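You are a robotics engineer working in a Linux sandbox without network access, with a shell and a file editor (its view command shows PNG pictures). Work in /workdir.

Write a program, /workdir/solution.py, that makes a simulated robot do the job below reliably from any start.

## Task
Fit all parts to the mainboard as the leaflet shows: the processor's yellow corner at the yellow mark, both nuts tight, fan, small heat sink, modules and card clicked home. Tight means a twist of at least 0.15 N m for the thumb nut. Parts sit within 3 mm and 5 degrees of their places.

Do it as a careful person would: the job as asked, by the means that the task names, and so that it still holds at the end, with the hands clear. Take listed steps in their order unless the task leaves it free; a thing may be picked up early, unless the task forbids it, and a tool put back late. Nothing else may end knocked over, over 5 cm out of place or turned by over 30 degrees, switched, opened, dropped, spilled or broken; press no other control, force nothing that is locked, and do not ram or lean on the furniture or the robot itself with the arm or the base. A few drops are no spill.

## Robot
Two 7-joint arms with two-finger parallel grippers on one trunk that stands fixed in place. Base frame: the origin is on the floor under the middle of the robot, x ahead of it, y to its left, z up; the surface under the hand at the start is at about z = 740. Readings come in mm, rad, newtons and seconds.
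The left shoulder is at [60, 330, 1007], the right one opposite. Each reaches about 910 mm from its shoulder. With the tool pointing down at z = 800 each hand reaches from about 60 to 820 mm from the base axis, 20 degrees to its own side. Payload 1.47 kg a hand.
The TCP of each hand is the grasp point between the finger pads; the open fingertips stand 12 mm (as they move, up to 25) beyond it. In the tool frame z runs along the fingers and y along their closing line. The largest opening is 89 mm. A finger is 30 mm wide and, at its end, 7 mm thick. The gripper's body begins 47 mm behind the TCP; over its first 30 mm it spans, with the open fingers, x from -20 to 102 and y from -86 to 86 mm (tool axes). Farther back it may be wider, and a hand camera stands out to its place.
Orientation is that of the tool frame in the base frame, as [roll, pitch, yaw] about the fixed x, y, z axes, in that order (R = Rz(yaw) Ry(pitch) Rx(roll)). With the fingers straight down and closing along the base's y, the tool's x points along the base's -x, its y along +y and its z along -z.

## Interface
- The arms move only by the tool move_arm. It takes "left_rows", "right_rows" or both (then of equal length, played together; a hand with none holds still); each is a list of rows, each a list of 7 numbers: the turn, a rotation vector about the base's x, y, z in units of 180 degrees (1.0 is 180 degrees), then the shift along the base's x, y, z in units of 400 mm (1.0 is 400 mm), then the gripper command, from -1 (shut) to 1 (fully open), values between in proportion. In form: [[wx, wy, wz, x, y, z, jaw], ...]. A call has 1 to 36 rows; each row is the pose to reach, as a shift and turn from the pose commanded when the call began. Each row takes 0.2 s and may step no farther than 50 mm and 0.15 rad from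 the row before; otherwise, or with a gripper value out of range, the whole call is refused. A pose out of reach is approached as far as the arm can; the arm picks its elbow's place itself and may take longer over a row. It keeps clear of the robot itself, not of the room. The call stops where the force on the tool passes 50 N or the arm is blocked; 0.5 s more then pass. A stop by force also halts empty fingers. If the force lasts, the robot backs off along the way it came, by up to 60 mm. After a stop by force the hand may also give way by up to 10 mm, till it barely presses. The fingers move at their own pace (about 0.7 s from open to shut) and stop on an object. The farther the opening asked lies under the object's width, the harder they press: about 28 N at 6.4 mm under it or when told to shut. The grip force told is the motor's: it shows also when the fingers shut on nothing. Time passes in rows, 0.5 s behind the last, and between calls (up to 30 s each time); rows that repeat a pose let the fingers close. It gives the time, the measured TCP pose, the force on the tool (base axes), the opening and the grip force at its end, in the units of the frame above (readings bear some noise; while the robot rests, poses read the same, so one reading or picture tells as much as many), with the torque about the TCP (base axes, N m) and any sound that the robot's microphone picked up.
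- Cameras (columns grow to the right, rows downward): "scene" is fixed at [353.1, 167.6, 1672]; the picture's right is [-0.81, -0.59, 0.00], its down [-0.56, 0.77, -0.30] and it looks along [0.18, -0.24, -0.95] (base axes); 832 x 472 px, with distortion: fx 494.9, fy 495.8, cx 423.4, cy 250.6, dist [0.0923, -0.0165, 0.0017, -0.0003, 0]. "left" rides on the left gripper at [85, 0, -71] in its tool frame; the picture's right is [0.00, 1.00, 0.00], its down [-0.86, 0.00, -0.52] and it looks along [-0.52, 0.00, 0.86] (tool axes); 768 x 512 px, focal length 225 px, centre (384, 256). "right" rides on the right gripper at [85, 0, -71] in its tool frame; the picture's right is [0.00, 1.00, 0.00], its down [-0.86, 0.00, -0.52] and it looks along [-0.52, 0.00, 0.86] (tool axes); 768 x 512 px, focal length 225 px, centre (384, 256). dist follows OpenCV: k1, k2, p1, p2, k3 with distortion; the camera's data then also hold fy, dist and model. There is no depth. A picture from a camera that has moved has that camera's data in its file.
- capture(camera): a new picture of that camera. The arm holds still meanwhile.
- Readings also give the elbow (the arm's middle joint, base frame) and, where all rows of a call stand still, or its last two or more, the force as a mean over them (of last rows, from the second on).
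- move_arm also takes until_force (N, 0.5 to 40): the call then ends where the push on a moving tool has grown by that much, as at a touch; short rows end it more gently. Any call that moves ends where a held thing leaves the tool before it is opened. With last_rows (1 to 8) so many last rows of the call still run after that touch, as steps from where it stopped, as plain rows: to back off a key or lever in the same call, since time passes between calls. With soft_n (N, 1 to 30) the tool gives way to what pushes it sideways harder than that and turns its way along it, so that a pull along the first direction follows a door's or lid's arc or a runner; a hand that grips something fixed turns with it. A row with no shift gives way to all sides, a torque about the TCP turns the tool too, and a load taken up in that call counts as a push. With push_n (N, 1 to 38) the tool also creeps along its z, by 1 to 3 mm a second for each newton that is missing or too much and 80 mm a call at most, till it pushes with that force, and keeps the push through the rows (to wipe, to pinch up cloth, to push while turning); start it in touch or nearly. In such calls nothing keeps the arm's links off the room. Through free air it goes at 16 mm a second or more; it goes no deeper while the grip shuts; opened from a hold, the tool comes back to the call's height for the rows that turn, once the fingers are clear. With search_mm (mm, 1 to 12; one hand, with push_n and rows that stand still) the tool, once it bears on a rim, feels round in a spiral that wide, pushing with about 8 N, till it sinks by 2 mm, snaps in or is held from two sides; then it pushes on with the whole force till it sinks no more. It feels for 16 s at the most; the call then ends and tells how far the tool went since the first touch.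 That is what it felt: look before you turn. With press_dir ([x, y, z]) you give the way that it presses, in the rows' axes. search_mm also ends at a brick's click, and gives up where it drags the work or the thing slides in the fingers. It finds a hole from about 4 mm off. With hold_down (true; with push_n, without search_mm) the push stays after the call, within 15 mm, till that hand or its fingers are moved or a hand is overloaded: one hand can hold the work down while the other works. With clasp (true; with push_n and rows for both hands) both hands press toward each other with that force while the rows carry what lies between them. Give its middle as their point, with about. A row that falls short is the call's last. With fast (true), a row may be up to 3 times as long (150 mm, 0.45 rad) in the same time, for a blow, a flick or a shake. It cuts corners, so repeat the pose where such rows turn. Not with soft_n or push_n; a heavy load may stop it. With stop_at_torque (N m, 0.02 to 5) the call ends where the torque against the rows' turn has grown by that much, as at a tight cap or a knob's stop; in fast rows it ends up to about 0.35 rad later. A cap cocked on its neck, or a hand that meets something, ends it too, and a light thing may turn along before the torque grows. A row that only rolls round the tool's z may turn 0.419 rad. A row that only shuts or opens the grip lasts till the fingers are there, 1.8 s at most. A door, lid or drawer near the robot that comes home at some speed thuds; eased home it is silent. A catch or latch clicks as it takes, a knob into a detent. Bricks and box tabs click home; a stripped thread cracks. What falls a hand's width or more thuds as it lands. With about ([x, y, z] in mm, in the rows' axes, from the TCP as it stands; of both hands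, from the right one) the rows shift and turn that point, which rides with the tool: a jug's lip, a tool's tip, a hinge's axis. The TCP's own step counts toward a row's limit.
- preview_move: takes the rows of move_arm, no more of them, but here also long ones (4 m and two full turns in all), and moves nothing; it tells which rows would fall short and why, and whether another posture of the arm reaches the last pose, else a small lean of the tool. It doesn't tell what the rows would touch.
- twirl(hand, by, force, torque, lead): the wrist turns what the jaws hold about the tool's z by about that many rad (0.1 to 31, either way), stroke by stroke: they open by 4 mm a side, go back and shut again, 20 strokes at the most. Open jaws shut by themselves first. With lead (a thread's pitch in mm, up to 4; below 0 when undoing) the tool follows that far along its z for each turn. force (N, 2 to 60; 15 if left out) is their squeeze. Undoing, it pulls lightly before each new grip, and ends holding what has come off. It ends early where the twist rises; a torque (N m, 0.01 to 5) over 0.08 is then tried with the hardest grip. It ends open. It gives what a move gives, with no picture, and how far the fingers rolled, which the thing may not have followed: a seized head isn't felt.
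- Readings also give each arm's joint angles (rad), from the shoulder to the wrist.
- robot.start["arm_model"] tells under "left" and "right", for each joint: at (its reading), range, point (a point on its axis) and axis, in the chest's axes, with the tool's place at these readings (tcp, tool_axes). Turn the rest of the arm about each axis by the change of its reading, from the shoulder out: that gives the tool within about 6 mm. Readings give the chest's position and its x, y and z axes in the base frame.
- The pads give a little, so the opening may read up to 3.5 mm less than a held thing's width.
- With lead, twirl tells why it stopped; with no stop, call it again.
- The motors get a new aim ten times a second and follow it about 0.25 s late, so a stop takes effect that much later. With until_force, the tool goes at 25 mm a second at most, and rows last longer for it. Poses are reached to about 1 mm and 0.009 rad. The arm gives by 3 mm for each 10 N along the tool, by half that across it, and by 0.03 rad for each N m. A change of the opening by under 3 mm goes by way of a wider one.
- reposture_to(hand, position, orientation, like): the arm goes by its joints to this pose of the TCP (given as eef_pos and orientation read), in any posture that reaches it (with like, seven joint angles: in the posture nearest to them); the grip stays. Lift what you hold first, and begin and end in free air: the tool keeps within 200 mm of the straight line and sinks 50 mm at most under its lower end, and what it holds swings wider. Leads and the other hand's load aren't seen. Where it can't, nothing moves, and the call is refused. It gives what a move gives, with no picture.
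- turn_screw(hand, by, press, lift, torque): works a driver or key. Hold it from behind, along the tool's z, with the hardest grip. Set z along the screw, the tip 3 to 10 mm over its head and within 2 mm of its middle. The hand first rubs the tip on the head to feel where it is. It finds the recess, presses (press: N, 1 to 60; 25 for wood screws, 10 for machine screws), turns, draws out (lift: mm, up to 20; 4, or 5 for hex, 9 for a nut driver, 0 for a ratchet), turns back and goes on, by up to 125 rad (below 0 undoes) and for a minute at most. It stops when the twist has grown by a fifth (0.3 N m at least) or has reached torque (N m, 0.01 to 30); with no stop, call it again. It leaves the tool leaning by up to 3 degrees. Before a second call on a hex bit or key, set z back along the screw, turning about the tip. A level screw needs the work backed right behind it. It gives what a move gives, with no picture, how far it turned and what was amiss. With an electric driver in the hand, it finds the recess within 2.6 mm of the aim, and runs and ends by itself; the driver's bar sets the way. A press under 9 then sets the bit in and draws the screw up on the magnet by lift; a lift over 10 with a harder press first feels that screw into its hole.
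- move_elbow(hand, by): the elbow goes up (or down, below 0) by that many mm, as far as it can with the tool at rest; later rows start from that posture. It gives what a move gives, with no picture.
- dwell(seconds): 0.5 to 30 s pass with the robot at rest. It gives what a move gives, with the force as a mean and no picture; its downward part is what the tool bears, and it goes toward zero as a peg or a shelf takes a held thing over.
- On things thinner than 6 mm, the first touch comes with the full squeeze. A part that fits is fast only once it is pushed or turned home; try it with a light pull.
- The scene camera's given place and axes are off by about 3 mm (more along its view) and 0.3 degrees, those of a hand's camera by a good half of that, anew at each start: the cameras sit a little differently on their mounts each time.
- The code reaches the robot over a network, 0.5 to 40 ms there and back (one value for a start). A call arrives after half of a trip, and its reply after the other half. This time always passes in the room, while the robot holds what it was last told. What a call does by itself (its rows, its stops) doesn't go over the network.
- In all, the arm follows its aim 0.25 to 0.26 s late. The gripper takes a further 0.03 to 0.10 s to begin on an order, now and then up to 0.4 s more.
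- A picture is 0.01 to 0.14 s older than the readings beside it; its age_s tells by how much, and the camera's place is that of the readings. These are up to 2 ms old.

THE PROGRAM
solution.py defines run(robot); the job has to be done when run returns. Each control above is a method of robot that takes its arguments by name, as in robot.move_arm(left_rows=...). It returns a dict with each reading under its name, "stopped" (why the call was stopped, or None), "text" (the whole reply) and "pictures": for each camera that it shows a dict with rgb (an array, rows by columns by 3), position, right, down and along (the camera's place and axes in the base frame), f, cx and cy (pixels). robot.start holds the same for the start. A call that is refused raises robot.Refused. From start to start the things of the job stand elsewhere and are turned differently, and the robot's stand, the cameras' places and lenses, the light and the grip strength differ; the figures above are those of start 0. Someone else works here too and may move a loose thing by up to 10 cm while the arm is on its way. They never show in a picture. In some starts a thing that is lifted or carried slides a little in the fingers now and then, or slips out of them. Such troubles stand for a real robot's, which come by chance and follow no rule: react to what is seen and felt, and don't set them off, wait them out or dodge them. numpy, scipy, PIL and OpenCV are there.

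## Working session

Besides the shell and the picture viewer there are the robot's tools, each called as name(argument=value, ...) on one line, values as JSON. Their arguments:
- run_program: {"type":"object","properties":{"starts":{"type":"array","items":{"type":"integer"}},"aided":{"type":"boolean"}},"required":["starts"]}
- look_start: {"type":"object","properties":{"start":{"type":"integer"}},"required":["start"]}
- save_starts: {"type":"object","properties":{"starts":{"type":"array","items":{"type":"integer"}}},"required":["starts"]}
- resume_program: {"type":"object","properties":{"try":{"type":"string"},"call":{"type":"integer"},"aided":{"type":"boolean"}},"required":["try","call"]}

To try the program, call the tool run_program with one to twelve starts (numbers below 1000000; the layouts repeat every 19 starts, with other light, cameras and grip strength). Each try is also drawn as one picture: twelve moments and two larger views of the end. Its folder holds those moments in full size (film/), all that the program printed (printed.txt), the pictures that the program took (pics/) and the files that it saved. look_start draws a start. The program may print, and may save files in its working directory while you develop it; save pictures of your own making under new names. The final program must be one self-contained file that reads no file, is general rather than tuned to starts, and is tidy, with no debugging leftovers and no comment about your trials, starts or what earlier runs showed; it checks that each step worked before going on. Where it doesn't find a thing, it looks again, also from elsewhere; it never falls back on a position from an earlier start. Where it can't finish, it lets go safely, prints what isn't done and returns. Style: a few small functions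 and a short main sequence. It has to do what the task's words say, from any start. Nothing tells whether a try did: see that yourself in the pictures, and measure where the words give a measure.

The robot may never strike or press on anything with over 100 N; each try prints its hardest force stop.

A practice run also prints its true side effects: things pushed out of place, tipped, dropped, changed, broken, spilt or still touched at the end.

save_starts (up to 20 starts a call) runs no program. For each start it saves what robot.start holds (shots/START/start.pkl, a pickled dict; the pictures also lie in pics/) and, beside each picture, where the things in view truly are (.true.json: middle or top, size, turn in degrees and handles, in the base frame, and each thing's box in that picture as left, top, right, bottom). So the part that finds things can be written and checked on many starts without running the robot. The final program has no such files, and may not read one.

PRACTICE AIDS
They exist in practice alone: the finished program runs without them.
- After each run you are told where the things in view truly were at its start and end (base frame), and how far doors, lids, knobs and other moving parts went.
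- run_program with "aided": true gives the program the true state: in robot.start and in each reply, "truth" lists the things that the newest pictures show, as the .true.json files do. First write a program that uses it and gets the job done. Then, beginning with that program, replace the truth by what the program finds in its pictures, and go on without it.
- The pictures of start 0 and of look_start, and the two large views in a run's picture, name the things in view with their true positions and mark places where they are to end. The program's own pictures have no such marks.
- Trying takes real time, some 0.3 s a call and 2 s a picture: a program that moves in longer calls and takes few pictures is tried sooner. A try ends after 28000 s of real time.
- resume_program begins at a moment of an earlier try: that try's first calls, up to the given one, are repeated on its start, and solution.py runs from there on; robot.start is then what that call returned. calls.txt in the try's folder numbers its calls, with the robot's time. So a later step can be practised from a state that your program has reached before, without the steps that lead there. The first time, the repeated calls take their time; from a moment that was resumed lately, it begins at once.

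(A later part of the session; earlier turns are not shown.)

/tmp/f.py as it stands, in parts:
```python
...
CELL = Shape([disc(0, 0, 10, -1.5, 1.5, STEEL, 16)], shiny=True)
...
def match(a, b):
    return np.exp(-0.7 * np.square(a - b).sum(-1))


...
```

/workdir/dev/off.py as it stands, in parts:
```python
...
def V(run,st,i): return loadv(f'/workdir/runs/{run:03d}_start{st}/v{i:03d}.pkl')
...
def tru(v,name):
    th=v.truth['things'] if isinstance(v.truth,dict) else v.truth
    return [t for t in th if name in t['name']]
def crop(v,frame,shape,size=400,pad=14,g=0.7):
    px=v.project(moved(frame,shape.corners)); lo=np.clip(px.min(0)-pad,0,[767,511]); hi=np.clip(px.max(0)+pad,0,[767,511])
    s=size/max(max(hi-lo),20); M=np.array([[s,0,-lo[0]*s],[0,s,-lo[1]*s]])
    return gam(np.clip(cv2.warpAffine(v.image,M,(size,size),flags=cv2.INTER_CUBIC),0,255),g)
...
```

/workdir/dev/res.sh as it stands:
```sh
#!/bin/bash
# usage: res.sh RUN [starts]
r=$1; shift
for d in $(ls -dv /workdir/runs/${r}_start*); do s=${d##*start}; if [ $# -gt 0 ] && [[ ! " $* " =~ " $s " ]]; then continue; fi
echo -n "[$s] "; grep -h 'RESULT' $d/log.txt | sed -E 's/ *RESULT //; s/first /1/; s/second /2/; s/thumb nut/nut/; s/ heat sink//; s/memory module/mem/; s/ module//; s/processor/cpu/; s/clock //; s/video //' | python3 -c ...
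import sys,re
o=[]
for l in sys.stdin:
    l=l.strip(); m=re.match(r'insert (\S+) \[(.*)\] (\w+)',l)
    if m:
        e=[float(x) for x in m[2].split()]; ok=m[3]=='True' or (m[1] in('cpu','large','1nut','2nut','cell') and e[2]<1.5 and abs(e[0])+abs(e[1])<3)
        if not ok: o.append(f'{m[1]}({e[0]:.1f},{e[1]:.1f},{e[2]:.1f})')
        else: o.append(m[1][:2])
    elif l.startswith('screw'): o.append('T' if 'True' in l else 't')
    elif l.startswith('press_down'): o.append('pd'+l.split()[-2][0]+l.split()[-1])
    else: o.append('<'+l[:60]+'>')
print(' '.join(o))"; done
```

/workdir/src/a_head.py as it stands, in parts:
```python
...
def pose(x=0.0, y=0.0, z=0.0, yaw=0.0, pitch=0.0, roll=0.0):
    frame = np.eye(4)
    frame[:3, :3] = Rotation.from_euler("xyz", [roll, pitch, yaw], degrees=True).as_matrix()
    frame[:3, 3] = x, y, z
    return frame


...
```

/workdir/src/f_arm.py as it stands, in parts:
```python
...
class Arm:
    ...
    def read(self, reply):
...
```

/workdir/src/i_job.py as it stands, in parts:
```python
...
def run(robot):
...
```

```bash
cd /workdir; dev/res.sh 027; grep -h torques runs/027_start*/log.txt | awk '{print $NF}' | sort | uniq -c | head -30
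```

```text
[194] cp pd--0.1] la 1n 2n t T T T fa <found small [721.2 147.8 740. ] yaw 33.5 tilt [0. 0.] 1.64> sm fl ce ca 1m 2m
[195] cp pd1-0.2] <found large [ 716.1 -204.5  739.6] yaw -48.9 tilt [ 0. -0.] > la 1n 2n t T T T fa sm fl ce ca 1mem(0.6,-1.1,-7.4) 1mem(-0.1,-1.1,-9.3) 1mem(-0.4,-0.9,-10.2) pd01.3] 2mem(0.4,-0.9,-4.9) 2mem(0.1,-0.0,-10.1) 2mem(0.0,0.1,-10.1) pd--0.9]
[196] <lost the cpu slipped out of the fingers> <found cpu [626.8 -17.2 764.6] yaw -57.7 tilt [9.6 2.1] 0.74> <lost the cpu slipped out of the fingers> <found cpu [617.5 -27.1 760.5] yaw -85.7 tilt [0.3 0.3] 0.99 > pd0-0.2] la <found large [618.1 -27.5 767.1] yaw -85.6 tilt [-0.  -0.1] 1> 1n 2n t T T T fa sm fl <lost the cell slipped out of the fingers> <found cell [ 471.6 -198.3  758. ] yaw -102.3 tilt [88.6 17.7> ce ca 1m 2m
[197] cp pd-] la 1n 2n t T T T fa sm fl ce ca 1m 2mem(0.7,-0.1,3.1) 2mem(0.5,0.2,2.9) 2m
[198] cp pd-] la 1n 2n t T T T fa sm fl ce ca 1mem(0.6,0.2,3.0) 1m 2mem(0.4,-0.7,5.3) 2m
[199] cp pd0-0.3] la <found large [641.4  22.8 766.8] yaw -91.8 tilt [0.  0.1] 1.0> 1n 2n t T T T fa small(-0.8,0.0,-9.2) sm fl ce ca 1mem(0.7,-0.4,4.5) 1mem(0.8,-0.4,4.1) 1mem(0.5,-0.2,3.8) 1m 2m
[200] cp pd-] la <found large [614.4  59.8 766.9] yaw -85.8 tilt [-0.1 -0. ] 1> 1n 2n t T T T fa sm fl ce ca 1m 2mem(0.5,-0.9,-3.6) 2m
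[201] cp pd0-0.1] la 1n 2n t T T T fa sm fl ce ca 1mem(0.4,-0.2,3.5) 1mem(0.3,-0.2,3.4) 1m 2m
[202] cp pd0-0.1] la 1n 2n t T T T fa sm fl ce ca 1m 2m
[203] <untangle [ 2.87 -0.62 -2.17  1.45 -0.52  1.35 -0.91]> cp pd0-0.1] la 1n 2n t T T T fa sm fl ce ca 1mem(0.6,-0.1,2.5) 1m 2m
[204] cp pd-] la 1n 2n t T T T fan(0.5,-0.5,5.4) fa sm fl ce ca 1m 2m
[205] <lost the cpu slipped out of the fingers> <found cpu [ 419.9 -228.   754. ] yaw -121.3 tilt [-3.4 13.6]> cp pd-] la 1n 2n t T T T <lost the fan slipped out of the fingers> <found fan [705.5 160.9 739.8] yaw 172.6 tilt [ 0. -0.] 1.40> fan(0.4,-0.4,4.2) fa sm fl ce ca 1m <found 2mem [459.9 161.9 748.1] yaw 3.9 tilt [-2.8  0.1] 1.40> 2m
      2 0.17]
      3 0.21]
      5 0.22]
      5 0.23]
      4 0.24]
      7 0.25]
      1 0.26]
      3 0.27]
      1 0.28]
      1 0.29]
      5 ]
```

```bash
cd /workdir; grep torques runs/027_start*/log.txt | cut -d/ -f2- | cut -c1-170; grep -n 'press_down' runs/027_start195/log.txt | grep RESULT; grep -c snap runs/027_start*/log.txt | cut -d_ -f2 | tr '\n' ' '
```

```text
027_start194/log.txt:        torques [0.01 0.02 0.03 0.07 0.07 0.08 0.09 0.1  0.11 0.12 0.14 0.15 0.15 0.19 0.2  0.21]
027_start194/log.txt:        torques [0.06 0.09 0.09 0.1  0.1  0.11 0.14 0.15 0.15 0.15 0.15 0.16 0.16 0.18 0.22 0.23]
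027_start194/log.txt:        torques [0.   0.03 0.08 0.08 0.09 0.17 0.17 0.2  0.2  0.22]
027_start195/log.txt:        torques [0.03 0.12 0.2  0.2  0.23]
027_start195/log.txt:        torques [0.   0.   0.04 0.04 0.08 0.11 0.12 0.12 0.14 0.14 0.14 0.16 0.17 0.17 0.2  0.2 ]
027_start195/log.txt:        torques [0.02 0.03 0.03 0.07 0.1  0.1  0.11 0.11 0.12 0.13 0.13 0.13 0.14 0.15 0.17 0.17]
027_start196/log.txt:        torques [0.12 0.16 0.19 0.21 0.21 0.21]
027_start196/log.txt:        torques [0.04 0.11 0.11 0.13 0.14 0.15 0.15 0.15 0.17 0.19 0.21 0.23 0.23]
027_start196/log.txt:        torques [0.07 0.1  0.19 0.23 0.29 0.29]
027_start197/log.txt:        torques [0.12 0.13 0.2  0.23 0.24]
027_start197/log.txt:        torques [0.08 0.11 0.12 0.12 0.13 0.14 0.15 0.15 0.15 0.16 0.17 0.18 0.19 0.19 0.19 0.2 ]
027_start197/log.txt:        torques [0.09 0.1  0.13 0.16 0.17 0.18 0.23 0.24 0.25]
027_start198/log.txt:        torques [0.19 0.2  0.21 0.27]
027_start198/log.txt:        torques [0.   0.   0.06 0.08 0.11 0.13 0.13 0.14 0.16 0.16 0.17 0.18 0.18 0.19 0.23 0.24]
027_start198/log.txt:        torques [-0.18 -0.11 -0.01 -0.01  0.    0.    0.01  0.04  0.08  0.09  0.1   0.14  0.14  0.15  0.15  0.17]
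027_start198/log.txt:        torques [0.   0.   0.06 0.07 0.09 0.12 0.13 0.16 0.24 0.25 0.26]
027_start199/log.txt:        torques [0.08 0.09 0.11 0.14 0.15 0.16 0.18 0.19 0.19 0.19 0.21 0.24 0.25]
027_start199/log.txt:        torques [0.02 0.14 0.17 0.18 0.19 0.22 0.23 0.27]
027_start199/log.txt:        torques [0.08 0.14 0.14 0.14 0.14 0.17 0.18 0.22 0.22 0.25]
027_start200/log.txt:        torques [0.05 0.17 0.17 0.21 0.21 0.23]
027_start200/log.txt:        torques [0.13 0.14 0.14 0.14 0.16 0.17 0.19 0.19 0.21 0.22 0.24]
027_start200/log.txt:        torques [0.   0.   0.05 0.05 0.09 0.1  0.1  0.11 0.12 0.14 0.15 0.16 0.17 0.19 0.2  0.22]
027_start201/log.txt:        torques [0.13 0.17 0.21 0.22 0.25]
027_start201/log.txt:        torques [0.12 0.14 0.15 0.15 0.15 0.18 0.18 0.18 0.19 0.19 0.2  0.22 0.25]
027_start201/log.txt:        torques [0.13 0.19 0.2  0.3  0.3 ]
027_start202/log.txt:        torques [0.16 0.16 0.19 0.21 0.24 0.28]
027_start202/log.txt:        torques [0.09 0.16 0.18 0.19 0.19 0.19 0.2  0.22 0.23]
027_start202/log.txt:        torques [0.1  0.11 0.14 0.16 0.16 0.18 0.19 0.19 0.21 0.24 0.25]
027_start203/log.txt:        torques [0.13 0.16 0.18 0.23 0.26 0.27]
027_start203/log.txt:        torques [0.   0.02 0.06 0.12 0.13 0.14 0.14 0.16 0.16 0.17 0.17 0.18 0.19 0.19 0.2  0.22]
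027_start203/log.txt:        torques [-0.01  0.    0.    0.01  0.05  0.05  0.08  0.09  0.1   0.12  0.13  0.14  0.14  0.15  0.27  0.3 ]
027_start204/log.txt:        torques [0.11 0.17 0.23 0.23 0.24]
027_start204/log.txt:        torques [0.04 0.05 0.1  0.12 0.13 0.14 0.14 0.16 0.19 0.19 0.2  0.21 0.22]
027_start204/log.txt:        torques [0.09 0.16 0.21 0.24 0.3 ]
027_start205/log.txt:        torques [0.03 0.03 0.04 0.09 0.1  0.11 0.14 0.14 0.16 0.17 0.17 0.17 0.17 0.19 0.2  0.21]
027_start205/log.txt:        torques [0.02 0.07 0.13 0.13 0.13 0.14 0.15 0.15 0.15 0.15 0.16 0.17 0.18 0.19 0.19 0.25]
027_start205/log.txt:        torques [0.02 0.06 0.06 0.07 0.08 0.12 0.12 0.12 0.14 0.14 0.15 0.17 0.18 0.19 0.2  0.22]
90:  RESULT press_down processor False [-1.   1.1 -0.2]
872:  RESULT press_down first memory module True [2.4 0.7 1.3]
1024:  RESULT press_down second memory module True [ 5.3 -0.3 -0.9]
start194/log.txt:6 start195/log.txt:6 start196/log.txt:6 start197/log.txt:6 start198/log.txt:6 start199/log.txt:6 start200/log.txt:6 start201/log.txt:6 start202/log.txt:6 start203/log.txt:6 start204/log.txt:6 start205/log.txt:6 
```

```bash
cd /workdir; sed -n '/===== first memory/,/===== second memory/p' runs/027_start195/log.txt | grep -v -E 'judge|truth|rel|^ *$' | sed -E 's/q7.*st [0-9]+//' | cut -c1-190 | head -90
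```

```text
  ===== first memory module
  plan first memory module 6.6 [l 3.0 w6 tip [ 0.   0.  14.2] tilt 2 st 390 tw 23] [l 3.6 w6 tip [ 0.   0.  14.2] tilt 0 st 503 tw -60]
  #535 789s l cross n18  at [481.4 138.8 833.3] e [-0.  -1.7  1.5] [-0.2  0.1 -0. ] f [ 0.1  0.  -0.1] w 17.0   
  #537 look v051
  #538 792s l take n2  at [480.9 141.2 812.9] e [ 0.  -0.4  1.1] [-0.2 -0.1 -0.1] f [ 0.5 -0.5  0.4] w 17.0   
  #539 794s l take n8 {'until_force': 5} at [481.  142.7 785.5] e [ 0.   0.2 -1.3] [ 0.3  0.  -0.1] f [-1.3  1.1  0. ] w 17.0   
  #540 794s l take n1  at [481.7 143.8 786.6] e [ 0.7  1.4 -1. ] [ 0.1  0.1 -0. ] f [ 0.  -0.6 -0.7] w 17.0   
  #541 795s l take n1  at [481.7 143.8 786.6] e [ 0.4  0.8 -0.6] [ 0.1  0.1 -0. ] f [0.4 0.4 0. ] w 6.3   
  #542 797s l pick n5  at [480.8 142.7 807.4] e [-0.6 -0.6  0.4] [ 0.   0.1 -0. ] f [ 0.4  0.1 -0.9] w 6.3   
  #543 801s l cross n19  at [516.9 -26.3 871.5] e [ 1.6 -0.3  0.4] [-0.  -0.2  0.3] f [ 0.5 -0.4 -0.5] w 6.3   
  #545 look v052
     held 
  #546 804s l line_up n3  at [515.7 -25.5 824.9] e [-0.1  0.6  0.1] [-0.1 -0.2  0.1] f [-0.6 -0.5  0.2] w 6.3   
  #548 look v053
     held 
  #549 806s l insert n3 {'until_force': 4} at [516.1 -27.5 815.9] e [ 0.4 -1.4 -1.1] [-0.  -0.2  0.1] f [ 1.1 -0.4  0.1] w 6.3   
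  #550 809s l insert n14 {'until_force': 3} at [515.8 -26.1 806.2] e [ 0.1 -0.   8.2] [-0.  -0.3  0.1] f [ 2.5  1.1 -0.5] w 6.3   stopped in row 10 (left hand): the force on the tool changed
  #551 810s l press n1  at [515.6 -26.1 806.5] e [-0.3  0.   1.5] [-0.  -0.1 -0. ] f [ 1.4  2.4 -0.2] w 6.3   
  #552 810s l press n1  at [515.8 -26.1 806.3] e [-0.1  0.   1.9] [0.1 0.2 0.2] f [-0.6  2.9  2.2] w 6.3   
  #553 811s l press n1  at [515.7 -26.  805.9] e [-0.  -0.   1.9] [ 0.1  0.2 -0. ] f [1.  2.6 4.2] w 6.3   
  #554 812s l press n1  at [515.7 -26.  805.8] e [-0.  -0.1  2.3] [ 0.2  0.1 -0. ] f [0.6 2.9 4.8] w 6.3   
  #555 812s l press n1  at [515.8 -26.  805.1] e [ 0.1 -0.2  1.9] [ 0.1  0.1 -0. ] f [0.1 3.  6.2] w 6.3   
  #556 813s l press n1  at [515.8 -26.  805. ] e [ 0.2 -0.2  2.2] [ 0.1  0.  -0. ] f [-1.1  2.9  6.2] w 6.3   
  #557 814s l press n1  at [515.9 -26.1 802.1] e [ 0.4 -0.4 -0.4] [-0.1  0.  -0. ] f [-0.8  2.3  4.1] w 6.3   
  #558 815s l press n1  at [515.9 -26.1 801.8] e [ 0.5 -0.4  0.7] [ 0.1  0.  -0. ] f [0.  2.3 6.7] w 6.3   
  #559 815s l press n1  at [516.1 -26.  801.3] e [ 0.7 -0.2  1.1] [ 0.2  0.  -0. ] f [0.6 1.7 6.2] w 6.3   
  #560 816s l press n1  at [516.1 -26.  801.1] e [ 0.7 -0.2  1.7] [ 0.1  0.  -0. ] f [-0.6  2.8  8.5] w 6.3   
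  #561 817s l press n1  at [515.9 -25.9 800.5] e [ 0.6 -0.1  1.6] [ 0.2  0.1 -0. ] f [1.7 3.3 8.5] w 6.3   
  #562 818s l press n1  at [516.1 -26.  800.1] e [ 0.7 -0.3  1.8] [-0.  0. -0.] f [-0.2  3.6 11.4] w 6.3   
  #563 818s l press n1  at [516.  -25.9 799.9] e [ 0.7 -0.3  2.1] [ 0.2  0.1 -0. ] f [-0.4  2.9 12.5] w 6.3   
  #564 819s l press n1  at [516.  -25.9 799.8] e [ 0.8 -0.3  2.3] [ 0.1 -0.1  0. ] f [-0.8  4.5 14.8] w 6.3   
  #565 820s l press n1  at [516.  -25.9 799.6] e [ 0.8 -0.4  2.4] [ 0.2  0.1 -0. ] f [-0.6  4.  17.3] w 6.3   
  #566 820s l press n1  at [515.9 -25.9 799.5] e [ 0.8 -0.4  2.5] [ 0.1  0.  -0. ] f [ 0.2  4.9 17.6] w 6.3   
  #567 821s l press n1  at [515.6 -26.3 798.6] e [ 0.5 -0.9  1.8] [ 0.2 -0.   0. ] f [ 1.1  4.7 18.3] w 6.3   
  #568 822s l press n1  at [515.4 -26.4 797.6] e [ 0.3 -1.1  1.3] [ 0.1  0.1 -0. ] f [ 0.2  5.2 18.3] w 6.3   
  #569 823s l press n1  at [515.3 -26.4 797.2] e [ 0.2 -1.2  1.6] [ 0.3  0.2 -0. ] f [ 0.6  3.2 19. ] w 6.3   
  #570 823s l press n1  at [515.5 -26.4 796.6] e [ 0.4 -1.2  1.5] [ 0.1  0.2 -0. ] f [ 0.6  1.7 18.8] w 6.3   
  #571 824s l press n1  at [515.4 -26.4 796.1] e [ 0.3 -1.2  1.6] [ 0.2  0.1 -0. ] f [ 2.1  1.1 18.4] w 6.3   
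  #572 825s l press n1  at [515.6 -26.8 794.4] e [ 0.5 -1.5  0.5] [ 0.1  0.1 -0. ] f [ 2.1  0.8 18.6] w 6.3   
  #573 826s l press n1  at [515.5 -26.6 792.8] e [ 0.4 -1.3 -0.1] [0.1 0.1 0.1] f [ 0.6 -0.3 19.3] w 6.3   
  #574 826s l press n1  at [515.5 -26.6 792.6] e [ 0.5 -1.2  0.9] [0.2 0.2 0.1] f [ 2.7 -1.2 17.5] w 6.3   
  #575 827s l press n1  at [515.4 -26.6 791.6] e [ 0.3 -1.2  0.8] [0.2 0.2 0. ] f [ 2.  -1.3 19. ] w 6.3   
  RESULT insert first memory module [ 0.6 -1.1 -7.4] False
  #576 828s l unload n1  at [515.  -26.6 791.3] e [-0.4 -0.6 -4. ] [0.1 0.1 0.1] f [ 5.8 -4.4 11. ] w 6.3   
        joints [ 0.17  0.65  0.57  1.79 -0.47  0.81 -0.76] text 
  #577 828s l unload n1  at [515.1 -26.6 791.3] e [-0.4  0.4 -1.8] [-0.2 -0.  -0.1] f [ 5.7 -4.5  9. ] w 6.3   
  #578 829s l unload n1  at [515.  -26.6 791.3] e [-0.8  0.6 -2.3] [-0.1 -0.  -0.1] f [ 3.8 -4.9  5.7] w 6.3   
  #579 830s l unload n1  at [515.1 -26.6 791.3] e [-0.7  0.7 -1.6] [-0.3 -0.  -0.1] f [ 3.3 -3.2  6.3] w 6.3   
  #580 830s l unload n1  at [515.1 -26.6 791.3] e [-0.7  0.7 -1.3] [-0.2 -0.  -0. ] f [ 3.2 -3.1  7.3] w 6.3   
  #581 832s l coax n6  at [515.1 -26.5 791.3] e [-0.4  0.5 -0.8] [-0.1 -0.  -0.1] f [ 4.  -4.1  5.3] w 6.3   
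  #582 833s l press n1  at [515.1 -26.5 791.3] e [-0.5  0.1  0.7] [-0.1  0.   0. ] f [ 1.4 -4.2  9.1] w 6.3   
  #583 834s l press n1  at [515.1 -26.5 791.3] e [-0.4 -0.2  1.6] [-0.  0.  0.] f [ 1.4 -2.1 10.8] w 6.3   
  #584 834s l press n1  at [515.1 -26.5 791.3] e [-0.3 -0.5  2.2] [-0.   0.1  0. ] f [ 1.2 -4.1 11.2] w 6.3   
  #585 835s l press n1  at [515.2 -26.5 791.3] e [-0.2 -0.6  2.5] [-0.   0.1  0. ] f [-1.1 -2.5 13.6] w 6.3   
  #586 836s l press n1  at [514.9 -26.5 789.7] e [-0.3 -0.7  1.1] [0.1 0.2 0. ] f [ 0.5 -3.7 13.3] w 6.3   
  RESULT insert first memory module [-0.1 -1.1 -9.3] False
  #587 837s l unload n1  at [514.8 -26.3 788.8] e [-0.3  0.1 -2.7] [ 0.1  0.1 -0.1] f [ 4.1 -5.5  8. ] w 6.3   
  #588 837s l unload n1  at [514.9 -26.3 788.8] e [-0.4  0.5 -2.5] [-0.1  0.1 -0.1] f [ 2.6 -4.3  6. ] w 6.3   
  #589 838s l unload n1  at [514.9 -26.3 788.8] e [-0.5  0.6 -1.8] [-0.2 -0.  -0. ] f [ 3.5 -4.4  4.3] w 6.3   
  #590 839s l unload n1  at [514.9 -26.3 788.8] e [-0.6  0.7 -1.1] [-0.1 -0.  -0. ] f [ 2.8 -4.3  6.2] w 6.3   
  #591 840s l unload n1  at [514.9 -26.3 788.8] e [-0.6  0.8 -1. ] [-0.1 -0.  -0. ] f [ 2.8 -3.2  4.1] w 6.3   
  #592 841s l coax n6  at [515.  -26.4 788.8] e [-0.2  0.4 -0.6] [-0.3 -0.  -0. ] f [ 0.3 -0.6  7.8] w 6.3   
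  RESULT insert first memory module [ -0.4  -0.9 -10.2] False
  #593 842s l unload n1  at [515.  -26.4 788.8] e [-0.2  0.3 -2.7] [-0.2 -0.  -0. ] f [ 2.7 -2.5  1.9] w 6.3   
  #594 843s l unload n1  at [515.  -26.4 788.8] e [-0.3  0.4 -2.2] [-0.1 -0.  -0. ] f [ 2.7 -2.3  1.8] w 6.3   
  #595 843s l unload n1  at [515.  -26.3 788.8] e [-0.4  0.5 -1.9] [-0.1 -0.  -0. ] f [ 2.  -2.5  1.6] w 6.3   
  #596 844s l unload n1  at [515.1 -26.4 788.8] e [-0.3  0.4 -1.6] [-0.2 -0.  -0. ] f [ 1.7 -1.4  0.6] w 6.3   
  #598 846s l let_go n1  at [514.2 -23.5 787. ] e [-1.1  3.1 -2.8] [-0.4 -0.7  0. ] f [0.  0.1 0.2] w 12.9   
        joints [ 0.17  0.66  0.56  1.77 -0.46  0.83 -0.77] text 
  #599 848s l let_go n5  at [514.1 -22.2 816.8] e [-0.1  1.1 -0.2] [-0.  0.  0.] f [ 0.  -0.9  0.7] w 12.9   
  #600 849s l let_go n2  at [514.3 -23.9 832.5] e [ 0.2 -1.1  0.6] [0. 0. 0.] f [0.3 0.7 0.1] w 12.9   
  ===== first memory module
  elbow [ 0.26  0.55  0.46  1.76 -0.3   0.9  -0.87] 849.7 [ 0.73 -0.21 -0.24  0.    0.    0.  ]
  #602 854s l cross n17  at [398.5 319.8 959.8] e [-1.5 -0.2 -0.2] [ 0.  -0.2 -0.2] f [-0.4  0.4 -0.2] w 12.9   
  #604 858s r cross n15  at [521.6 -26.  834.5] e [ 2.3 -0.1  1. ] [ 0.  -0.1  0.2] f [ 0.3  0.3 -0. ] w 0.2   
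  #605 862s r press_down n16 {'until_force': 3} at [519.6 -24.9 815.4] e [0.3 1.  3.9] [ 0.1 -0.1  0.2] f [-0.7 -1.3  0.4] w 0.2   stopped in row 15 (right hand): the force on the tool chang
  #606 863s r press_down n1  at [519.7 -24.9 815.4] e [0.1 0.  1.2] [-0.1  0.1 -0. ] f [-1.2 -0.9  1.8] w 0.2   
  #607 863s r press_down n1  at [519.6 -24.9 815.4] e [-0.   0.   1.9] [-0.2  0.1 -0.1] f [-0.1 -0.2  3.6] w 0.2   
  #608 864s r press_down n1  at [520.2 -25.  815.1] e [ 0.6 -0.1  2.1] [ 0.   0.1 -0. ] f [-1.7 -1.   5.3] w 0.2   
  #609 865s r press_down n1  at [520.7 -25.1 815. ] e [ 0.8 -0.2  2.3] [-0.2  0.1 -0. ] f [-0.8 -0.6  8.4] w 0.2   
  #610 865s r press_down n1  at [521.7 -25.2 814.8] e [ 1.5 -0.2  2.4] [-0.1  0.2 -0. ] f [ 0.  -2.   9.1] w 0.2  snap 
  RESULT press_down first memory module True [2.4 0.7 1.3]
  #611 866s r unload n1  at [520.9 -25.1 814.8] e [ 0.1  0.1 -1.3] [ 0.  -0.1 -0. ] f [-0.3 -0.2  4.3] w 0.2   
  #613 868s r unload n1  at [519.6 -24.8 814.9] e [-1.2  0.4 -2. ] [ 0.1 -0.2 -0. ] f [0.9 0.6 2.7] w 0.2   
  #615 870s r unload n1  at [519.6 -24.8 814.9] e [-0.8  0.2 -2. ] [ 0.1 -0.1 -0. ] f [0.  0.8 2.7] w 0.2   
  #617 871s r unload n1  at [519.2 -25.  814.8] e [-0.9 -0.1 -2.1] [-0.  -0.2  0.1] f [-0.1  0.   0.6] w 0.2   
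  #618 873s r press_down n6  at [518.3 -26.6 857.8] e [-1.  -0.7 -0.7] [-0.  -0.   0.2] f [-0.5  0.6 -0.4] w 0.2   
  ===== second memory module
```

```bash
cd /workdir; grep -n twirl dev/*.py | head; grep -l twirl runs/*/calls.txt | head -20; for f in $(grep -l twirl runs/*/calls.txt | head -3); do grep twirl $f | cut -c1-300 | head -8; done
```

```text
runs/004_start2/calls.txt
runs/015_start102/calls.txt
runs/020_start128/calls.txt
120 170.7 s twirl
121 216.2 s twirl
122 261.4 s twirl
233 426.8 s twirl
234 433.6 s twirl
235 440.4 s twirl
236 452.9 s twirl
334 620.0 s twirl
```

```bash
cd /workdir; for d in runs/004_start2 runs/015_start102 runs/020_start128; do echo == $d; ls $d | grep -v pkl | tr '\n' ' '; grep -h -i -E 'twirl|rolled' $d/printed.txt $d/log.txt 2>/dev/null | cut -c1-420 | head -8; done; grep -n twirl runs/020_start128/calls.txt; ls /tmp/*.py | head -40
```

```text
== runs/004_start2
calls.txt film.png printed.txt solution.py 170.7 r twirl at [577.9 -77.  823.5] err [-0.27 -0.56  1.58] [  1.22  -0.22 147.67] f [ 0.8 -0.1  0. ] tq [0.02, 0.0, -0.01] w 32.4 g 0.0 q7 2.875 ['fingers rolled: 12.008', 'strokes: 5']
216.2 r twirl at [577.2 -77.8 820.8] err [-0.97 -1.36 -1.12] [  1.33   0.58 115.93] f [-0.4  0.  -0.1] tq [-0.02, 0.01, 0.01] w 32.4 g 0.1 q7 2.41 ['fingers rolled: 12.008', 'strokes: 5']
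261.4 r twirl at [577.7 -77.6 819.6] err [-0.47 -1.16 -2.32] [ 1.02  0.99 83.38] f [ 0.4 -0.2  0.3] tq [0.0, 0.0, 0.02] w 32.4 g 0.1 q7 1.915 ['fingers rolled: 12.008', 'strokes: 5']
== runs/015_start102
calls.txt film.png printed.txt solution.py twirl 426.8 [604.5, 13.3, 822.7] 0.543 32.1 0.1 [0.01, -0.01, -0.02] None ['fingers rolled: 1.501', 'strokes: 2']
twirl 433.6 [605.3, 13.8, 822.1] -0.885 32.1 0.1 [0.02, -0.03, 0.0] None ['fingers rolled: 1.501', 'strokes: 2']
twirl 440.4 [606.1, 12.9, 822.3] -2.309 32.1 0.1 [-0.01, 0.02, 0.03] None ['fingers rolled: 1.501', 'strokes: 2']
twirl 452.9 [606.1, 12.5, 822.2] -2.744 32.1 0.0 [0.02, -0.02, 0.0] None ['fingers rolled: 1.501', 'strokes: 2']
== runs/020_start128
calls.txt film.png printed.txt solution.py ['time: 620.0', 'fingers rolled: 0.297', 'strokes: 2', 'stopped: the twist at the wrist rose to the torque asked for'] [0.03, 0.0, 0.0] [([599.0, 58.0, 789.0], 137.0), ([601.0, -42.0, 790.0], -83.0)]
334:334 620.0 s twirl
/tmp/a.py
/tmp/a1.py
/tmp/a2.py
/tmp/a3.py
/tmp/a4.py
/tmp/a5.py
/tmp/a6.py
/tmp/b.py
/tmp/c.py
/tmp/c2.py
/tmp/col.py
/tmp/d.py
/tmp/d1.py
/tmp/d2.py
/tmp/d3.py
/tmp/e.py
/tmp/e1.py
/tmp/e2.py
/tmp/e3.py
/tmp/e4.py
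/tmp/e5.py
/tmp/e6.py
/tmp/e7.py
/tmp/e8.py
/tmp/f.py
/tmp/final.py
/tmp/final_024.py
/tmp/fix.py
/tmp/g1.py
/tmp/nutz.py
/tmp/p.py
/tmp/p1.py
/tmp/p2.py
/tmp/p3.py
/tmp/p4.py
/tmp/q1.py
/tmp/q2.py
/tmp/q3.py
/tmp/q4.py
/tmp/q7.py
```

```bash
cd /workdir; for d in runs/015_start102 runs/020_start128; do echo == $d; n=$(grep -n '^def run' $d/solution.py | tail -1 | cut -d: -f1); sed -n "$n,\$p" $d/solution.py | cut -c1-220| head -50; cut -c1-260 $d/printed.txt | head -30; done
```

```text
== runs/015_start102
def run(robot):
    def show(tag, rep): print(tag, rep['time'], rep['left_eef_pos'], rep['left_joint angles'][6], rep['left_gripper_width'], rep['left_finger_force'], rep['left_torque'], rep['stopped'], [l for l in rep['text'].split('\n
    show('start', robot.start)
    for tq in (0.2, 0.2, 0.3):
        show('twirl', robot.twirl(hand='left', by=1.5, force=60, torque=tq))
    show('twirl', robot.twirl(hand='left', by=1.5, force=30, torque=0.25, lead=0.8))
start 420.3 [605.2, 12.1, 821.4] 1.99 21.4 22.0 [-0.01, 0.03, 0.01] None []
twirl 426.8 [604.5, 13.3, 822.7] 0.543 32.1 0.1 [0.01, -0.01, -0.02] None ['fingers rolled: 1.501', 'strokes: 2']
twirl 433.6 [605.3, 13.8, 822.1] -0.885 32.1 0.1 [0.02, -0.03, 0.0] None ['fingers rolled: 1.501', 'strokes: 2']
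twirl 440.4 [606.1, 12.9, 822.3] -2.309 32.1 0.1 [-0.01, 0.02, 0.03] None ['fingers rolled: 1.501', 'strokes: 2']
twirl 452.9 [606.1, 12.5, 822.2] -2.744 32.1 0.0 [0.02, -0.02, 0.0] None ['fingers rolled: 1.501', 'strokes: 2']
== runs/020_start128
def run(robot):
    def nut():
        c = robot.capture(camera='left'); th = c.get('truth'); th = th['things'] if isinstance(th, dict) else th
        return [(t['centre'], t.get('yaw')) for t in th if 'nut' in t['name']]
    print(nut())
    def roll(deg, jaw):
        r = robot.move_arm(left_rows=[[0, 0, -deg / 180, 0, 0, 0, jaw]] * 2)
        return r
    robot.move_arm(left_rows=[[0]*6+[-1]])
    out = []
    for i in range(12):
        r = roll(4, -1); out.append((r['left_torque'][2], r['left_gripper_width']))
    print('fwd', out, nut())
    r = robot.move_arm(left_rows=[[0]*6+[-0.27]])
    r = robot.twirl(hand='left', by=2.0, force=30, torque=0.25, lead=0.8)
    print([l for l in r['text'].split('\n') if not l.startswith(('left', 'right', 'chest'))], r['left_torque'], nut())
    robot.move_arm(left_rows=[[0]*6+[-1]])
    out = []
    for i in range(20):
        r = roll(-4, -1); out.append((r['left_torque'][2], r['left_gripper_width']))
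    print('back', out, nut())
[([599.0, 58.0, 789.0], 137.0), ([601.0, -42.0, 790.0], -83.0)]
fwd [(0.07, 20.9), (0.23, 21.2), (0.21, 21.2), (0.18, 21.6), (0.15, 21.6), (0.14, 21.6), (0.09, 21.2), (0.05, 21.2), (0.19, 20.9), (0.28, 20.9), (0.22, 21.8), (0.22, 21.8)] [([599.0, 58.0, 789.0], 137.0), ([601.0, -42.0, 790.0], -83.0)]
['time: 620.0', 'fingers rolled: 0.297', 'strokes: 2', 'stopped: the twist at the wrist rose to the torque asked for'] [0.03, 0.0, 0.0] [([599.0, 58.0, 789.0], 137.0), ([601.0, -42.0, 790.0], -83.0)]
back [(-0.16, 20.8), (-0.23, 21.2), (-0.13, 21.2), (-0.12, 21.5), (-0.14, 21.5), (-0.11, 21.5), (-0.11, 21.4), (0.0, 21.4), (-0.14, 20.9), (-0.26, 21.3), (-0.2, 21.6), (-0.16, 21.6), (-0.17, 21.6), (-0.09, 21.6), (-0.03, 21.2), (-0.11, 21.2), (-0.1, 20.5), (-0
```

```bash
cd /workdir; cat dev/replay.py dev/cands.py; tail -n +40 dev/off.py; for s in 184 189 193; do echo == $s; sed -n '/induced clock/,/stopped/p' runs/026_start$s/log.txt | grep -E 'look|cross' | sed -E 's/e \[.*//' | awk '/cross/{p=$0} /look/{sub(/.*at/,"",p); printf "%s %s; ", $3, p}' | cut -c1-1500; echo; done
```

```text
"""replay.py RUN STARTS NAME far|close [nth,...]: runs the finder again on the view triples of a run."""
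exec(open('/workdir/dev/off.py').read())
import re
def truth_of(*a): return ''
def triples(run,st):
    L=open(f'/workdir/runs/{run:03d}_start{st}/log.txt').read().split('\n'); looks=[]; out=[]; name=None
    for i,l in enumerate(L):
        m=re.search(r'look v(\d+)',l)
        if m: looks.append(int(m[1]))
        m=re.match(r'  judge (.*?) \[',l)
        if m and (m[1] in KIT) and isinstance(KIT[m[1]],Part):
            if len(looks)==3 and looks[0]>11: out.append((m[1],looks))
            looks=[]
        elif re.search(r'RESULT|=====|plan ',l): looks=[]
    return out
def setup(run,st,name,ids):
    vs=[V(run,st,i) for i in ids]; b=fake(st%19); T={t.name:t for t in b.things}
    for n,f in known(V(run,st,11)).items(): T[n].put(f,T[n].base)
    c=np.vstack([moved(f,s.corners) for s,f in b.scene()]); b.area=np.array([c.min(0),c.max(0)])[:,:2]
    for n,f in known(vs[0]).items(): T[n].put(f,T[n].base)
    part=T[name]; key=name.replace('first ','').replace('second ','')
    ts=[t for v in vs for t in tru(v,key) if t['name'] in (key,'processor '+key)]
    others=[moved(t.frame,t.shape.middle) for t in b.parts if t is not part and t.shape is part.shape]
    ts=[t for t in ts if all(norm(o-t['centre'])>8 for o in others)]
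    return b,part,vs,(ts[0] if ts else None)
if __name__=='__main__':
  run=int(sys.argv[1]); mode=sys.argv[4]; only=set(map(int,sys.argv[5].split(','))) if len(sys.argv)>5 else None
  for st in map(int,sys.argv[2].split(',')):
    for name,ids in triples(run,st):
        if sys.argv[3] not in name or only and ids[0] not in only: continue
        b,part,vs,t=setup(run,st,name,ids); far=vs[0].hand[2,3]>900; spot=vs[1].hand[:2,3]; t0=time.time()
        if far!=(mode=='far'): continue
        c=np.array(t['centre']) if t else np.zeros(3); out=f"{st} v{ids[0]} {name[-9:]} {c} d{norm(c[:2]-spot):.0f}"
        def note(*a):
            global out
            if a[0]=='RESULT found': out+=f' -> {a[3]} {a[4]}'
        if far:
            for g in b.suspects(part,vs,b.around(spot,190)):
                d=norm((moved(g,part.shape.middle)-c)[:2]); out+=f' /{d:.0f}'
                if d<25: break
            else: out+=' MISS'
        elif b.examine(part,pose(*spot,750)@pose(*-part.shape.middle),vs):
            f=part.frame; out+=f' err {(moved(f,part.shape.middle)-c).round(1)} t{np.degrees(np.arccos(np.clip(f[2,2],-1,1))):.0f}'
        else: out+=' none'
        print(out,f'{time.time()-t0:.0f}s',flush=True)
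"""cands.py OUT NAME run:st,st ...: features of every candidate that examine weighs."""
_a=__import__('sys').argv; __name__='x'
exec(open('/workdir/dev/replay.py').read())
def note(*a): pass
res=[]
for arg in _a[3:]:
  run,sts=arg.split(':'); run=int(run)
  for st in map(int,sts.split(',')):
    seen=[]
    for name,ids in triples(run,st):
        if _a[2] not in name: continue
        b,part,views,t=setup(run,st,name,ids)
        if views[0].hand[2,3]>900: continue
        spot=np.r_[views[1].hand[:2,3],750]; c=np.array(t['centre']) if t else np.zeros(3)
        if norm(c[:2]-spot[:2])<65 and spot[0]>b.area[1,0]-55: spot[:2]=c[:2]+5
        if any(norm(spot-s)<20 and norm(c-c0)<3 for s,c0 in seen): continue
        seen.append((spot,c)); scene=b.scene(part); out=[]
        witnesses,depth=[Witness(v,scene,part.shape.rough) for v in views],depth_gauge(scene)
        def feat(frame,sure,kind):
            E=[visible_edges(part.shape,frame,v,scene) for v in views]
            out.append(dict(kind=kind,frame=frame,sure=sure,merit=merit_of(frame,witnesses),room=clearance(part.shape,frame,scene),n=[len(e.points) for e in E],low=moved(frame,part.shape.corners)[:,2].min()-740,deep=depth(moved(frame,skin(part.shape)[0][:1000]+part.shape.middle)).max(),err=norm(moved(frame,part.shape.middle)-c)))
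        for sure,frame,base in b.usual_places(part,views):
            if norm(moved(frame,part.shape.middle)[:2]-spot[:2])<30: feat(frame,sure,2)
        for wobble,slack in enumerate((FLAT,TILTED)):
            for frame in tumbled(part.shape.rough,witnesses,depth,b.around(spot,35),wobble): feat(*b.judge(part,frame,views,slack,(6,4,2.5,2.5)),wobble)
        res.append(dict(run=run,st=st,ids=ids,name=name,d=norm(c[:2]-spot[:2]),c=c,out=out)); pickle.dump(res,open(_a[1],'wb'))
    th=v.truth['things'] if isinstance(v.truth,dict) else v.truth
    return [t for t in th if name in t['name']]
def crop(v,frame,shape,size=400,pad=14,g=0.7):
    px=v.project(moved(frame,shape.corners)); lo=np.clip(px.min(0)-pad,0,[767,511]); hi=np.clip(px.max(0)+pad,0,[767,511])
    s=size/max(max(hi-lo),20); M=np.array([[s,0,-lo[0]*s],[0,s,-lo[1]*s]])
    return gam(np.clip(cv2.warpAffine(v.image,M,(size,size),flags=cv2.INTER_CUBIC),0,255),g)
def told(h):
    hand = h.frame @ h.grip.hand; tip = (h.grip.hand @ pose(z=fingertip(h.grip.width)))[:3, 3]
    return f"[{h.arm.name[0]} {h.cost:.1f} w{h.grip.width:.0f} tip {tip.round(1)} tilt {tilt_of(hand):.0f} st {h.arm.stretch(hand):.0f} tw {h.arm.twist(hand):.0f}]"
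def fake(st):
    s=pickle.load(open(f'/workdir/shots/{st}/start.pkl','rb')); b=Bench(types.SimpleNamespace(start=s))
    for t in b.things:
        if t.base is None:
            n={'fan':'processor fan'}.get(t.name,t.name)
            if n in LAY[st]: t.put(true_pose(st,n))
            elif n=='parts holder':
                c,y=LAY[st]['processor'][0]; t.put(pose(c[0],c[1],740,y)@pose(24,44))
            else:
                c,y=LAY[st]['video card'][0]; t.put(pose(c[0],c[1],740,y)@pose(0,37.3,0,-90))
    c=np.vstack([moved(f,s.corners) for s,f in b.scene()]); b.area=np.array([c.min(0),c.max(0)])[:,:2]; return b
== 184
v035  [610.9  26.7 929.8] ; v036  [611.7  28.4 929.5] ; v037  [612.1  28.4 930.5] ; v038  [ 549.4 -193.7  848.8] ; v039  [ 551.1 -195.   849.6] ; v040  [ 551.4 -194.5  850.8] ; v041  [610.3  28.7 850.5] ; v042  [610.6  27.4 850.2] ; v043  [610.   27.3 850.9] ; v044  [439.3 188.3 849.4] ; v045  [439.1 188.4 850.4] ; v046  [440.  189.8 850.7] ; v047  [643.3  26.4 847.4] ; v048  [647.5  23.7 853.3] ; v049  [644.8  26.5 849.6] ; v050  [467.2 190.7 849.3] ; v051  [467.2 191.7 849.1] ; v052  [467.7 191.9 849.1] ; v053  [599.1 -84.4 969. ] ; v054  [ 600.1 -144.7  970.1] ; v055  [599.6  86.3 969.8] ; v056  [600.6 144.5 971.6] ; v057  [610.3  27.5 850.2] ; v058  [610.7  27.3 849.8] ; v059  [611.8  27.4 851. ] ; v060  [380.  200.1 849.4] ; v061  [380.1 202.2 850.6] ; v062  [380.5 200.7 849.7] ; v063  [566.   49.2 849.1] ; v064  [565.3  49.  849.4] ; v065  [565.8  49.2 850.1] ; v066  [436.1 201.9 849.6] ; v067  [437.6 201.2 850.8] ; v068  [436.3 201.5 849.9] ; v069  [ 479.9 -230.1  969.7] ; v070  [ 700.2 -161.7  970.1] ; v071  [479.6 231.7 971.4] ; v072  [699.6 159.  967.3] ; v073  [611.3  26.9 849.3] ; v074  [613.   26.5 850.3] ; v075  [611.6  27.6 850.5] ; v076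  [380.9 202.8 851.2] ; v077  [380.2 201.  850. ] ; v078  [380.4 201.3 850.1] ; v079  [498.4 202.  848.9] ; v080  [497.1 201.2 849.9] ; v081  [498.  200.5 850.2] ; v082  [447.9 201.  851.9] ; v083  [445.3 201.8 849.7] ; v084  [444.6 200.8 849.3] ; v085  [450.1 -59.7 969.8] ; v086  [679.8 -60.3 969.8] ; v087  [449.9  59.5 969.7] 

== 189
v035  [618.6  28.8 929.4] ; v036  [620.1  28.  930.2] ; v037  [621.2  27.9 929.2] ; l  [621.2  27.9 929.2] ; v038  [621.2  27.9 929.2] ; v039  [618.6  29.1 850.7] ; v040  [618.2  29.1 850.5] ; v041  [579.5 -74.1 850.9] ; v042  [577.4 -73.5 851.9] ; v043  [578.4 -72.6 850. ] ; v044  [491.2 197.6 850.2] ; v045  [489.7 197.9 849. ] ; v046  [491.  196.9 849.8] ; v047  [519.2 198.5 850.7] ; v048  [519.  197.3 849.6] ; v049  [518.6 197.4 849.3] ; v050  [600.1 -86.3 968.7] ; v051  [ 600.8 -144.8  970. ] ; v052  [598.4  83.9 969.1] ; v053  [599.9 146.  970.6] ; v054  [ 503.  -203.5  850.3] ; v055  [ 502.2 -204.9  849.8] ; v056  [ 501.5 -204.7  850. ] ; v057  [618.6  29.3 850.6] ; v058  [619.2  28.6 849.9] ; v059  [619.3  28.8 851. ] ; v060  [577.3   1.5 851. ] ; v061  [578.5   1.4 849.2] ; v062  [576.8  -0.4 850. ] ; v063  [455.5 198.3 850.3] ; v064  [455.  197.9 849.3] ; v065  [456.6 196.7 849.7] ; v066  [488.  -34.6 850.8] ; v067  [487.1 -35.7 850.1] ; v068  [485.3 -34.4 850.3] ; v069  [ 481.4 -231.1  969.3] ; v070  [ 698.3 -159.9  968.9] ; v071  [480.6 229.  970.3] ; v072  [699.  160.  970.6] ; v073  [620.4  29.5 848.6] ; v074  [620.3  28.  850.2] ; v075  [620.2  28.7 850.9] ; v076  [511.3 197.1 850.5] ; v077  [511.6 197.8 850.2] ; v078  [511.1 199.5 849.9] ; v079  [546.8 197.9 850.2] ; v080  [547.5 198.2 850.2] ; v081  [548.1 197.9 848.8] ; v082  [415.5 197.4 851. ] ; v083  [414.8 197.2 849.6] ; v084  [414.4 197.4 850. ] ; v085  [450.8 -58.5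 971.2] ; v086  [679.2 -60.1 970.1] ; v

== 193
v028  [684.1 -15.5 928.7] ; v029  [684.5 -15.3 929.3] ; v030  [684.9 -14.3 928.5] ; v031  [648.4 -75.6 850.2] ; v032  [648.6 -76.2 850.1] ; v033  [647.  -76.3 850. ] ; v034  [654.9   8.8 849.7] ; v035  [656.2   9.3 848.9] ; v036  [656.9   9.5 849.7] ; v037  [747.9 160.1 849.6] ; v038  [747.3 159.8 849.3] ; v039  [747.1 159.9 850.3] ; v040  [599.4 -84.6 969. ] ; v041  [ 599.3 -145.3  970.1] ; v042  [601.   83.4 972.1] ; v043  [599.9 145.4 969.3] ; v044  [684.9 -15.8 849.9] ; v045  [686.1 -15.8 850.6] ; v046  [686.5 -15.1 851.5] ; v047  [646.8 -74.1 848.8] ; v048  [647.6 -75.3 849.9] ; v049  [646.7 -76.  850.5] ; v050  [595.9 -80.4 850.4] ; v051  [597.1 -80.4 850.3] ; v052  [595.5 -80.4 850.7] ; v053  [424.  159.3 850.9] ; v054  [424.5 159.7 849.9] ; v055  [423.8 158.8 850.1] ; v056  [ 480.7 -229.2  971.1] ; v057  [ 699.  -160.9  968.3] ; v058  [481.4 229.6 969.9] ; v059  [700.  158.8 968.7] ; v060  [687.  -15.4 849.8] ; v061  [686.2 -16.  850.3] ; v062  [685.2 -15.  851.1] ; v063  [ 423.5 -266.7  849.7] ; v064  [ 423.6 -263.7  849.6] ; v065  [ 423.6 -265.5  850.2] ; v066  [423.8 159.6 849.3] ; v067  [423.9 159.4 851. ] ; v068  [423.7 159.7 850.1] ; v069  [561.  160.1 849. ] ; v070  [560.9 159.7 850.2] ; v071  [560.  159.4 850. ] ; v072  [448.7 -59.5 970.7] ; v073  [678.5 -61.  969.7] ; v074  [449.2  59.9 970.4] ; v075  [679.2  59.6 970.4] ; v076  [423.1 158.9 851.5] ; v077  [424.7 160.1 850.1] ; v078  [424.8 159.8 848.8] ; v079  [559.5 160.8 849.6] ; v080  [559.4 158.7 849.3] 
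```

```bash
cd /workdir; cat > /tmp/a.py <<'EOF'
exec(open('/workdir/dev/off.py').read())
rows=[]
for st,ids in ((184,(35,36,37,38,39,40)),(189,(35,36,37,50,51,70)),(193,(28,29,30,31,32,33))):
    r=[]; c=None
    for i in ids:
        t=tru(V(26,st,i),'clock')
        if t: c=t[0]
    print(st,c)
    for i in ids:
        v=V(26,st,i); r.append(crop(v,pose(*c['centre']),CELL,200,22))
    rows.append(np.hstack(r))
Image.fromarray(np.vstack(rows)).save('/tmp/o.png')
EOF
OMP_NUM_THREADS=1 python3 /tmp/a.py
```

```text
184 {'name': 'clock cell', 'centre': [559.0, -138.0, 750.0], 'size': [20.0, 3.0, 20.0], 'yaw': -94.0, 'tilt': 23, 'foot_top_z': [737.0, 763.0]}
189 {'name': 'clock cell', 'centre': [796.0, -83.0, 750.0], 'size': [20.0, 3.0, 20.0], 'yaw': -179.0, 'tilt': 97, 'foot_top_z': [739.0, 761.0]}
193 {'name': 'clock cell', 'centre': [647.0, -76.0, 817.0], 'size': [20.0, 3.0, 20.0], 'yaw': -103.0, 'tilt': 0, 'foot_top_z': [807.0, 827.0]}
```

View /tmp/o.png

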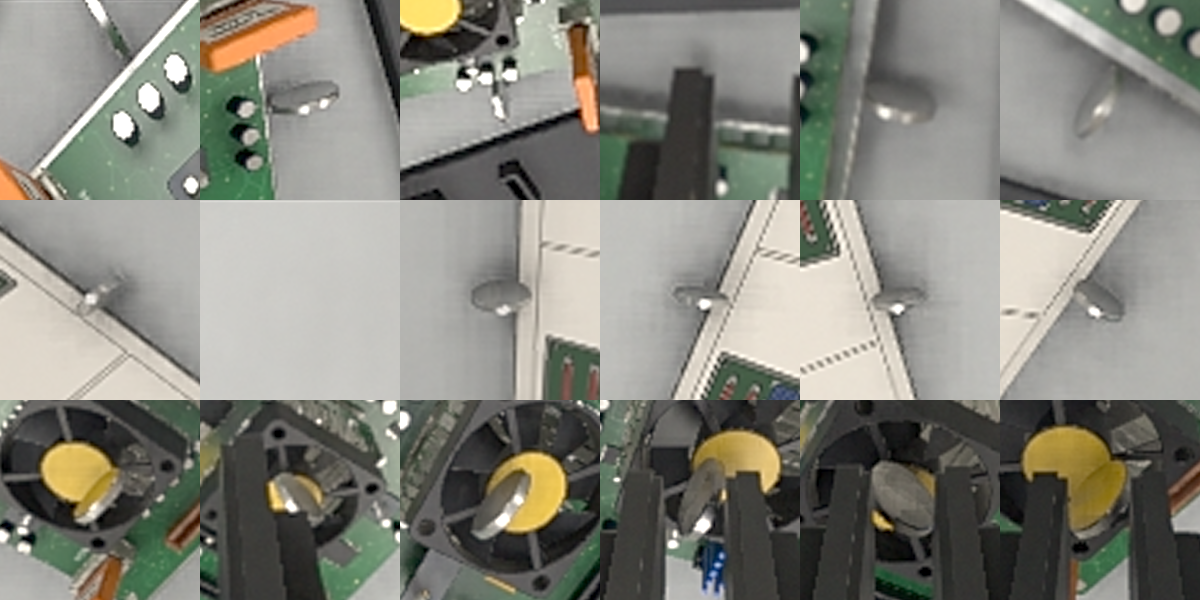

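```bash
cd /workdir; cat > /tmp/a.py <<'EOF'
import glob,re,collections
n=0; C=collections.Counter(); picks=collections.Counter()
for f in sorted(glob.glob('runs/0*/log.txt')):
    L=open(f).read().split('\n'); run=f.split('/')[1]
    if int(run[:3])<8: continue
    ind=-99; t0=None; name=None; last=None
    for i,l in enumerate(L):
        m=re.match(r'  #\d+ (\d+)s (\w) (\w+) n(\d+).* at \[(.*?)\]',l)
        if m:
            last=(int(m[1]),m[3],[round(float(x)) for x in m[5].split()])
            if m[3]=='pick': t0=last; picks[name]+=1
        if '=====' in l: name=l.split('===== ')[1].replace('first ','').replace('second ','')
        if 'induced' in l: ind=i
        if 'RESULT lost' in l and 'slipped' in l and i-ind>12 and t0:
            C[name]+=1; d=[a-b for a,b in zip(last[2],t0[2])]
            print(run[:3],run[9:],name[-9:],last[1],f'{last[0]-t0[0]}s',d,'refound' if ind>0 else '',end=' | ')
print(); print({k:(C[k],v) for k,v in picks.items()})
EOF
python3 /tmp/a.py
```

```text
010 0 thumb nut line_up 3s [-2, 262, 87]  | 010 1 lock cell pick 0s [0, 0, 0]  | 010 3 processor pick 0s [0, 0, 0]  | 010 6 heat sink line_up 2s [-134, 5, 90]  | 013 100 processor check_hold 4s [75, 119, 62]  | 013 101 heat sink check_hold 5s [-17, 81, 78]  | 013 103 processor check_hold 7s [139, 176, 14]  | 013 105 processor check_hold 2s [0, 0, 0]  | 013 108 lock cell check_hold 1s [-1, 1, 0]  | 013 110 heat sink check_hold 4s [-86, 212, 82]  | 017 118 heat sink check_hold 3s [-38, 31, 76] refound | 018 122 heat sink check_hold 3s [-25, 41, 79]  | 019 129 fan check_hold 5s [-79, -117, 94]  | 019 132 processor check_hold 1s [0, 0, 0]  | 021 139 processor check_hold 8s [197, 182, 14]  | 022 147 processor check_hold 72s [-150, 351, 152] refound | 023 161 processor check_hold 4s [138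, 191, 67]  | 025 176 heat sink check_hold 4s [-60, 90, 80]  | 025 177 fan check_hold 4s [-59, -95, 91]  | 025 180 ry module check_hold 3s [-26, -24, 139] refound | 025 182 lock cell check_hold 1s [0, 0, 0] refound | 025 183 heat sink check_hold 4s [-157, 26, 75]  | 026 185 ideo card check_hold 3s [56, -44, 67] refound | 026 188 fan check_hold 4s [-36, -153, 106]  | 026 190 processor check_hold 5s [46, 192, 65]  | 027 196 processor check_hold 7s [198, 182, 12]  | 027 196 processor check_hold 3s [-6, -10, 61]  | 027 196 lock cell check_hold 2s [0, 0, 0]  | 027 205 processor check_hold 4s [3, 2, 55]  | 027 205 fan check_hold 1s [0, 0, 0]  | 
{'processor': (12, 165), 'large heat sink': (5, 160), 'thumb nut': (1, 221), 'fan': (4, 139), 'small heat sink': (2, 146), 'flash module': (0, 103), 'clock cell': (4, 115), 'video card': (1, 96), 'memory module': (1, 139), None: (0, 172)}
```

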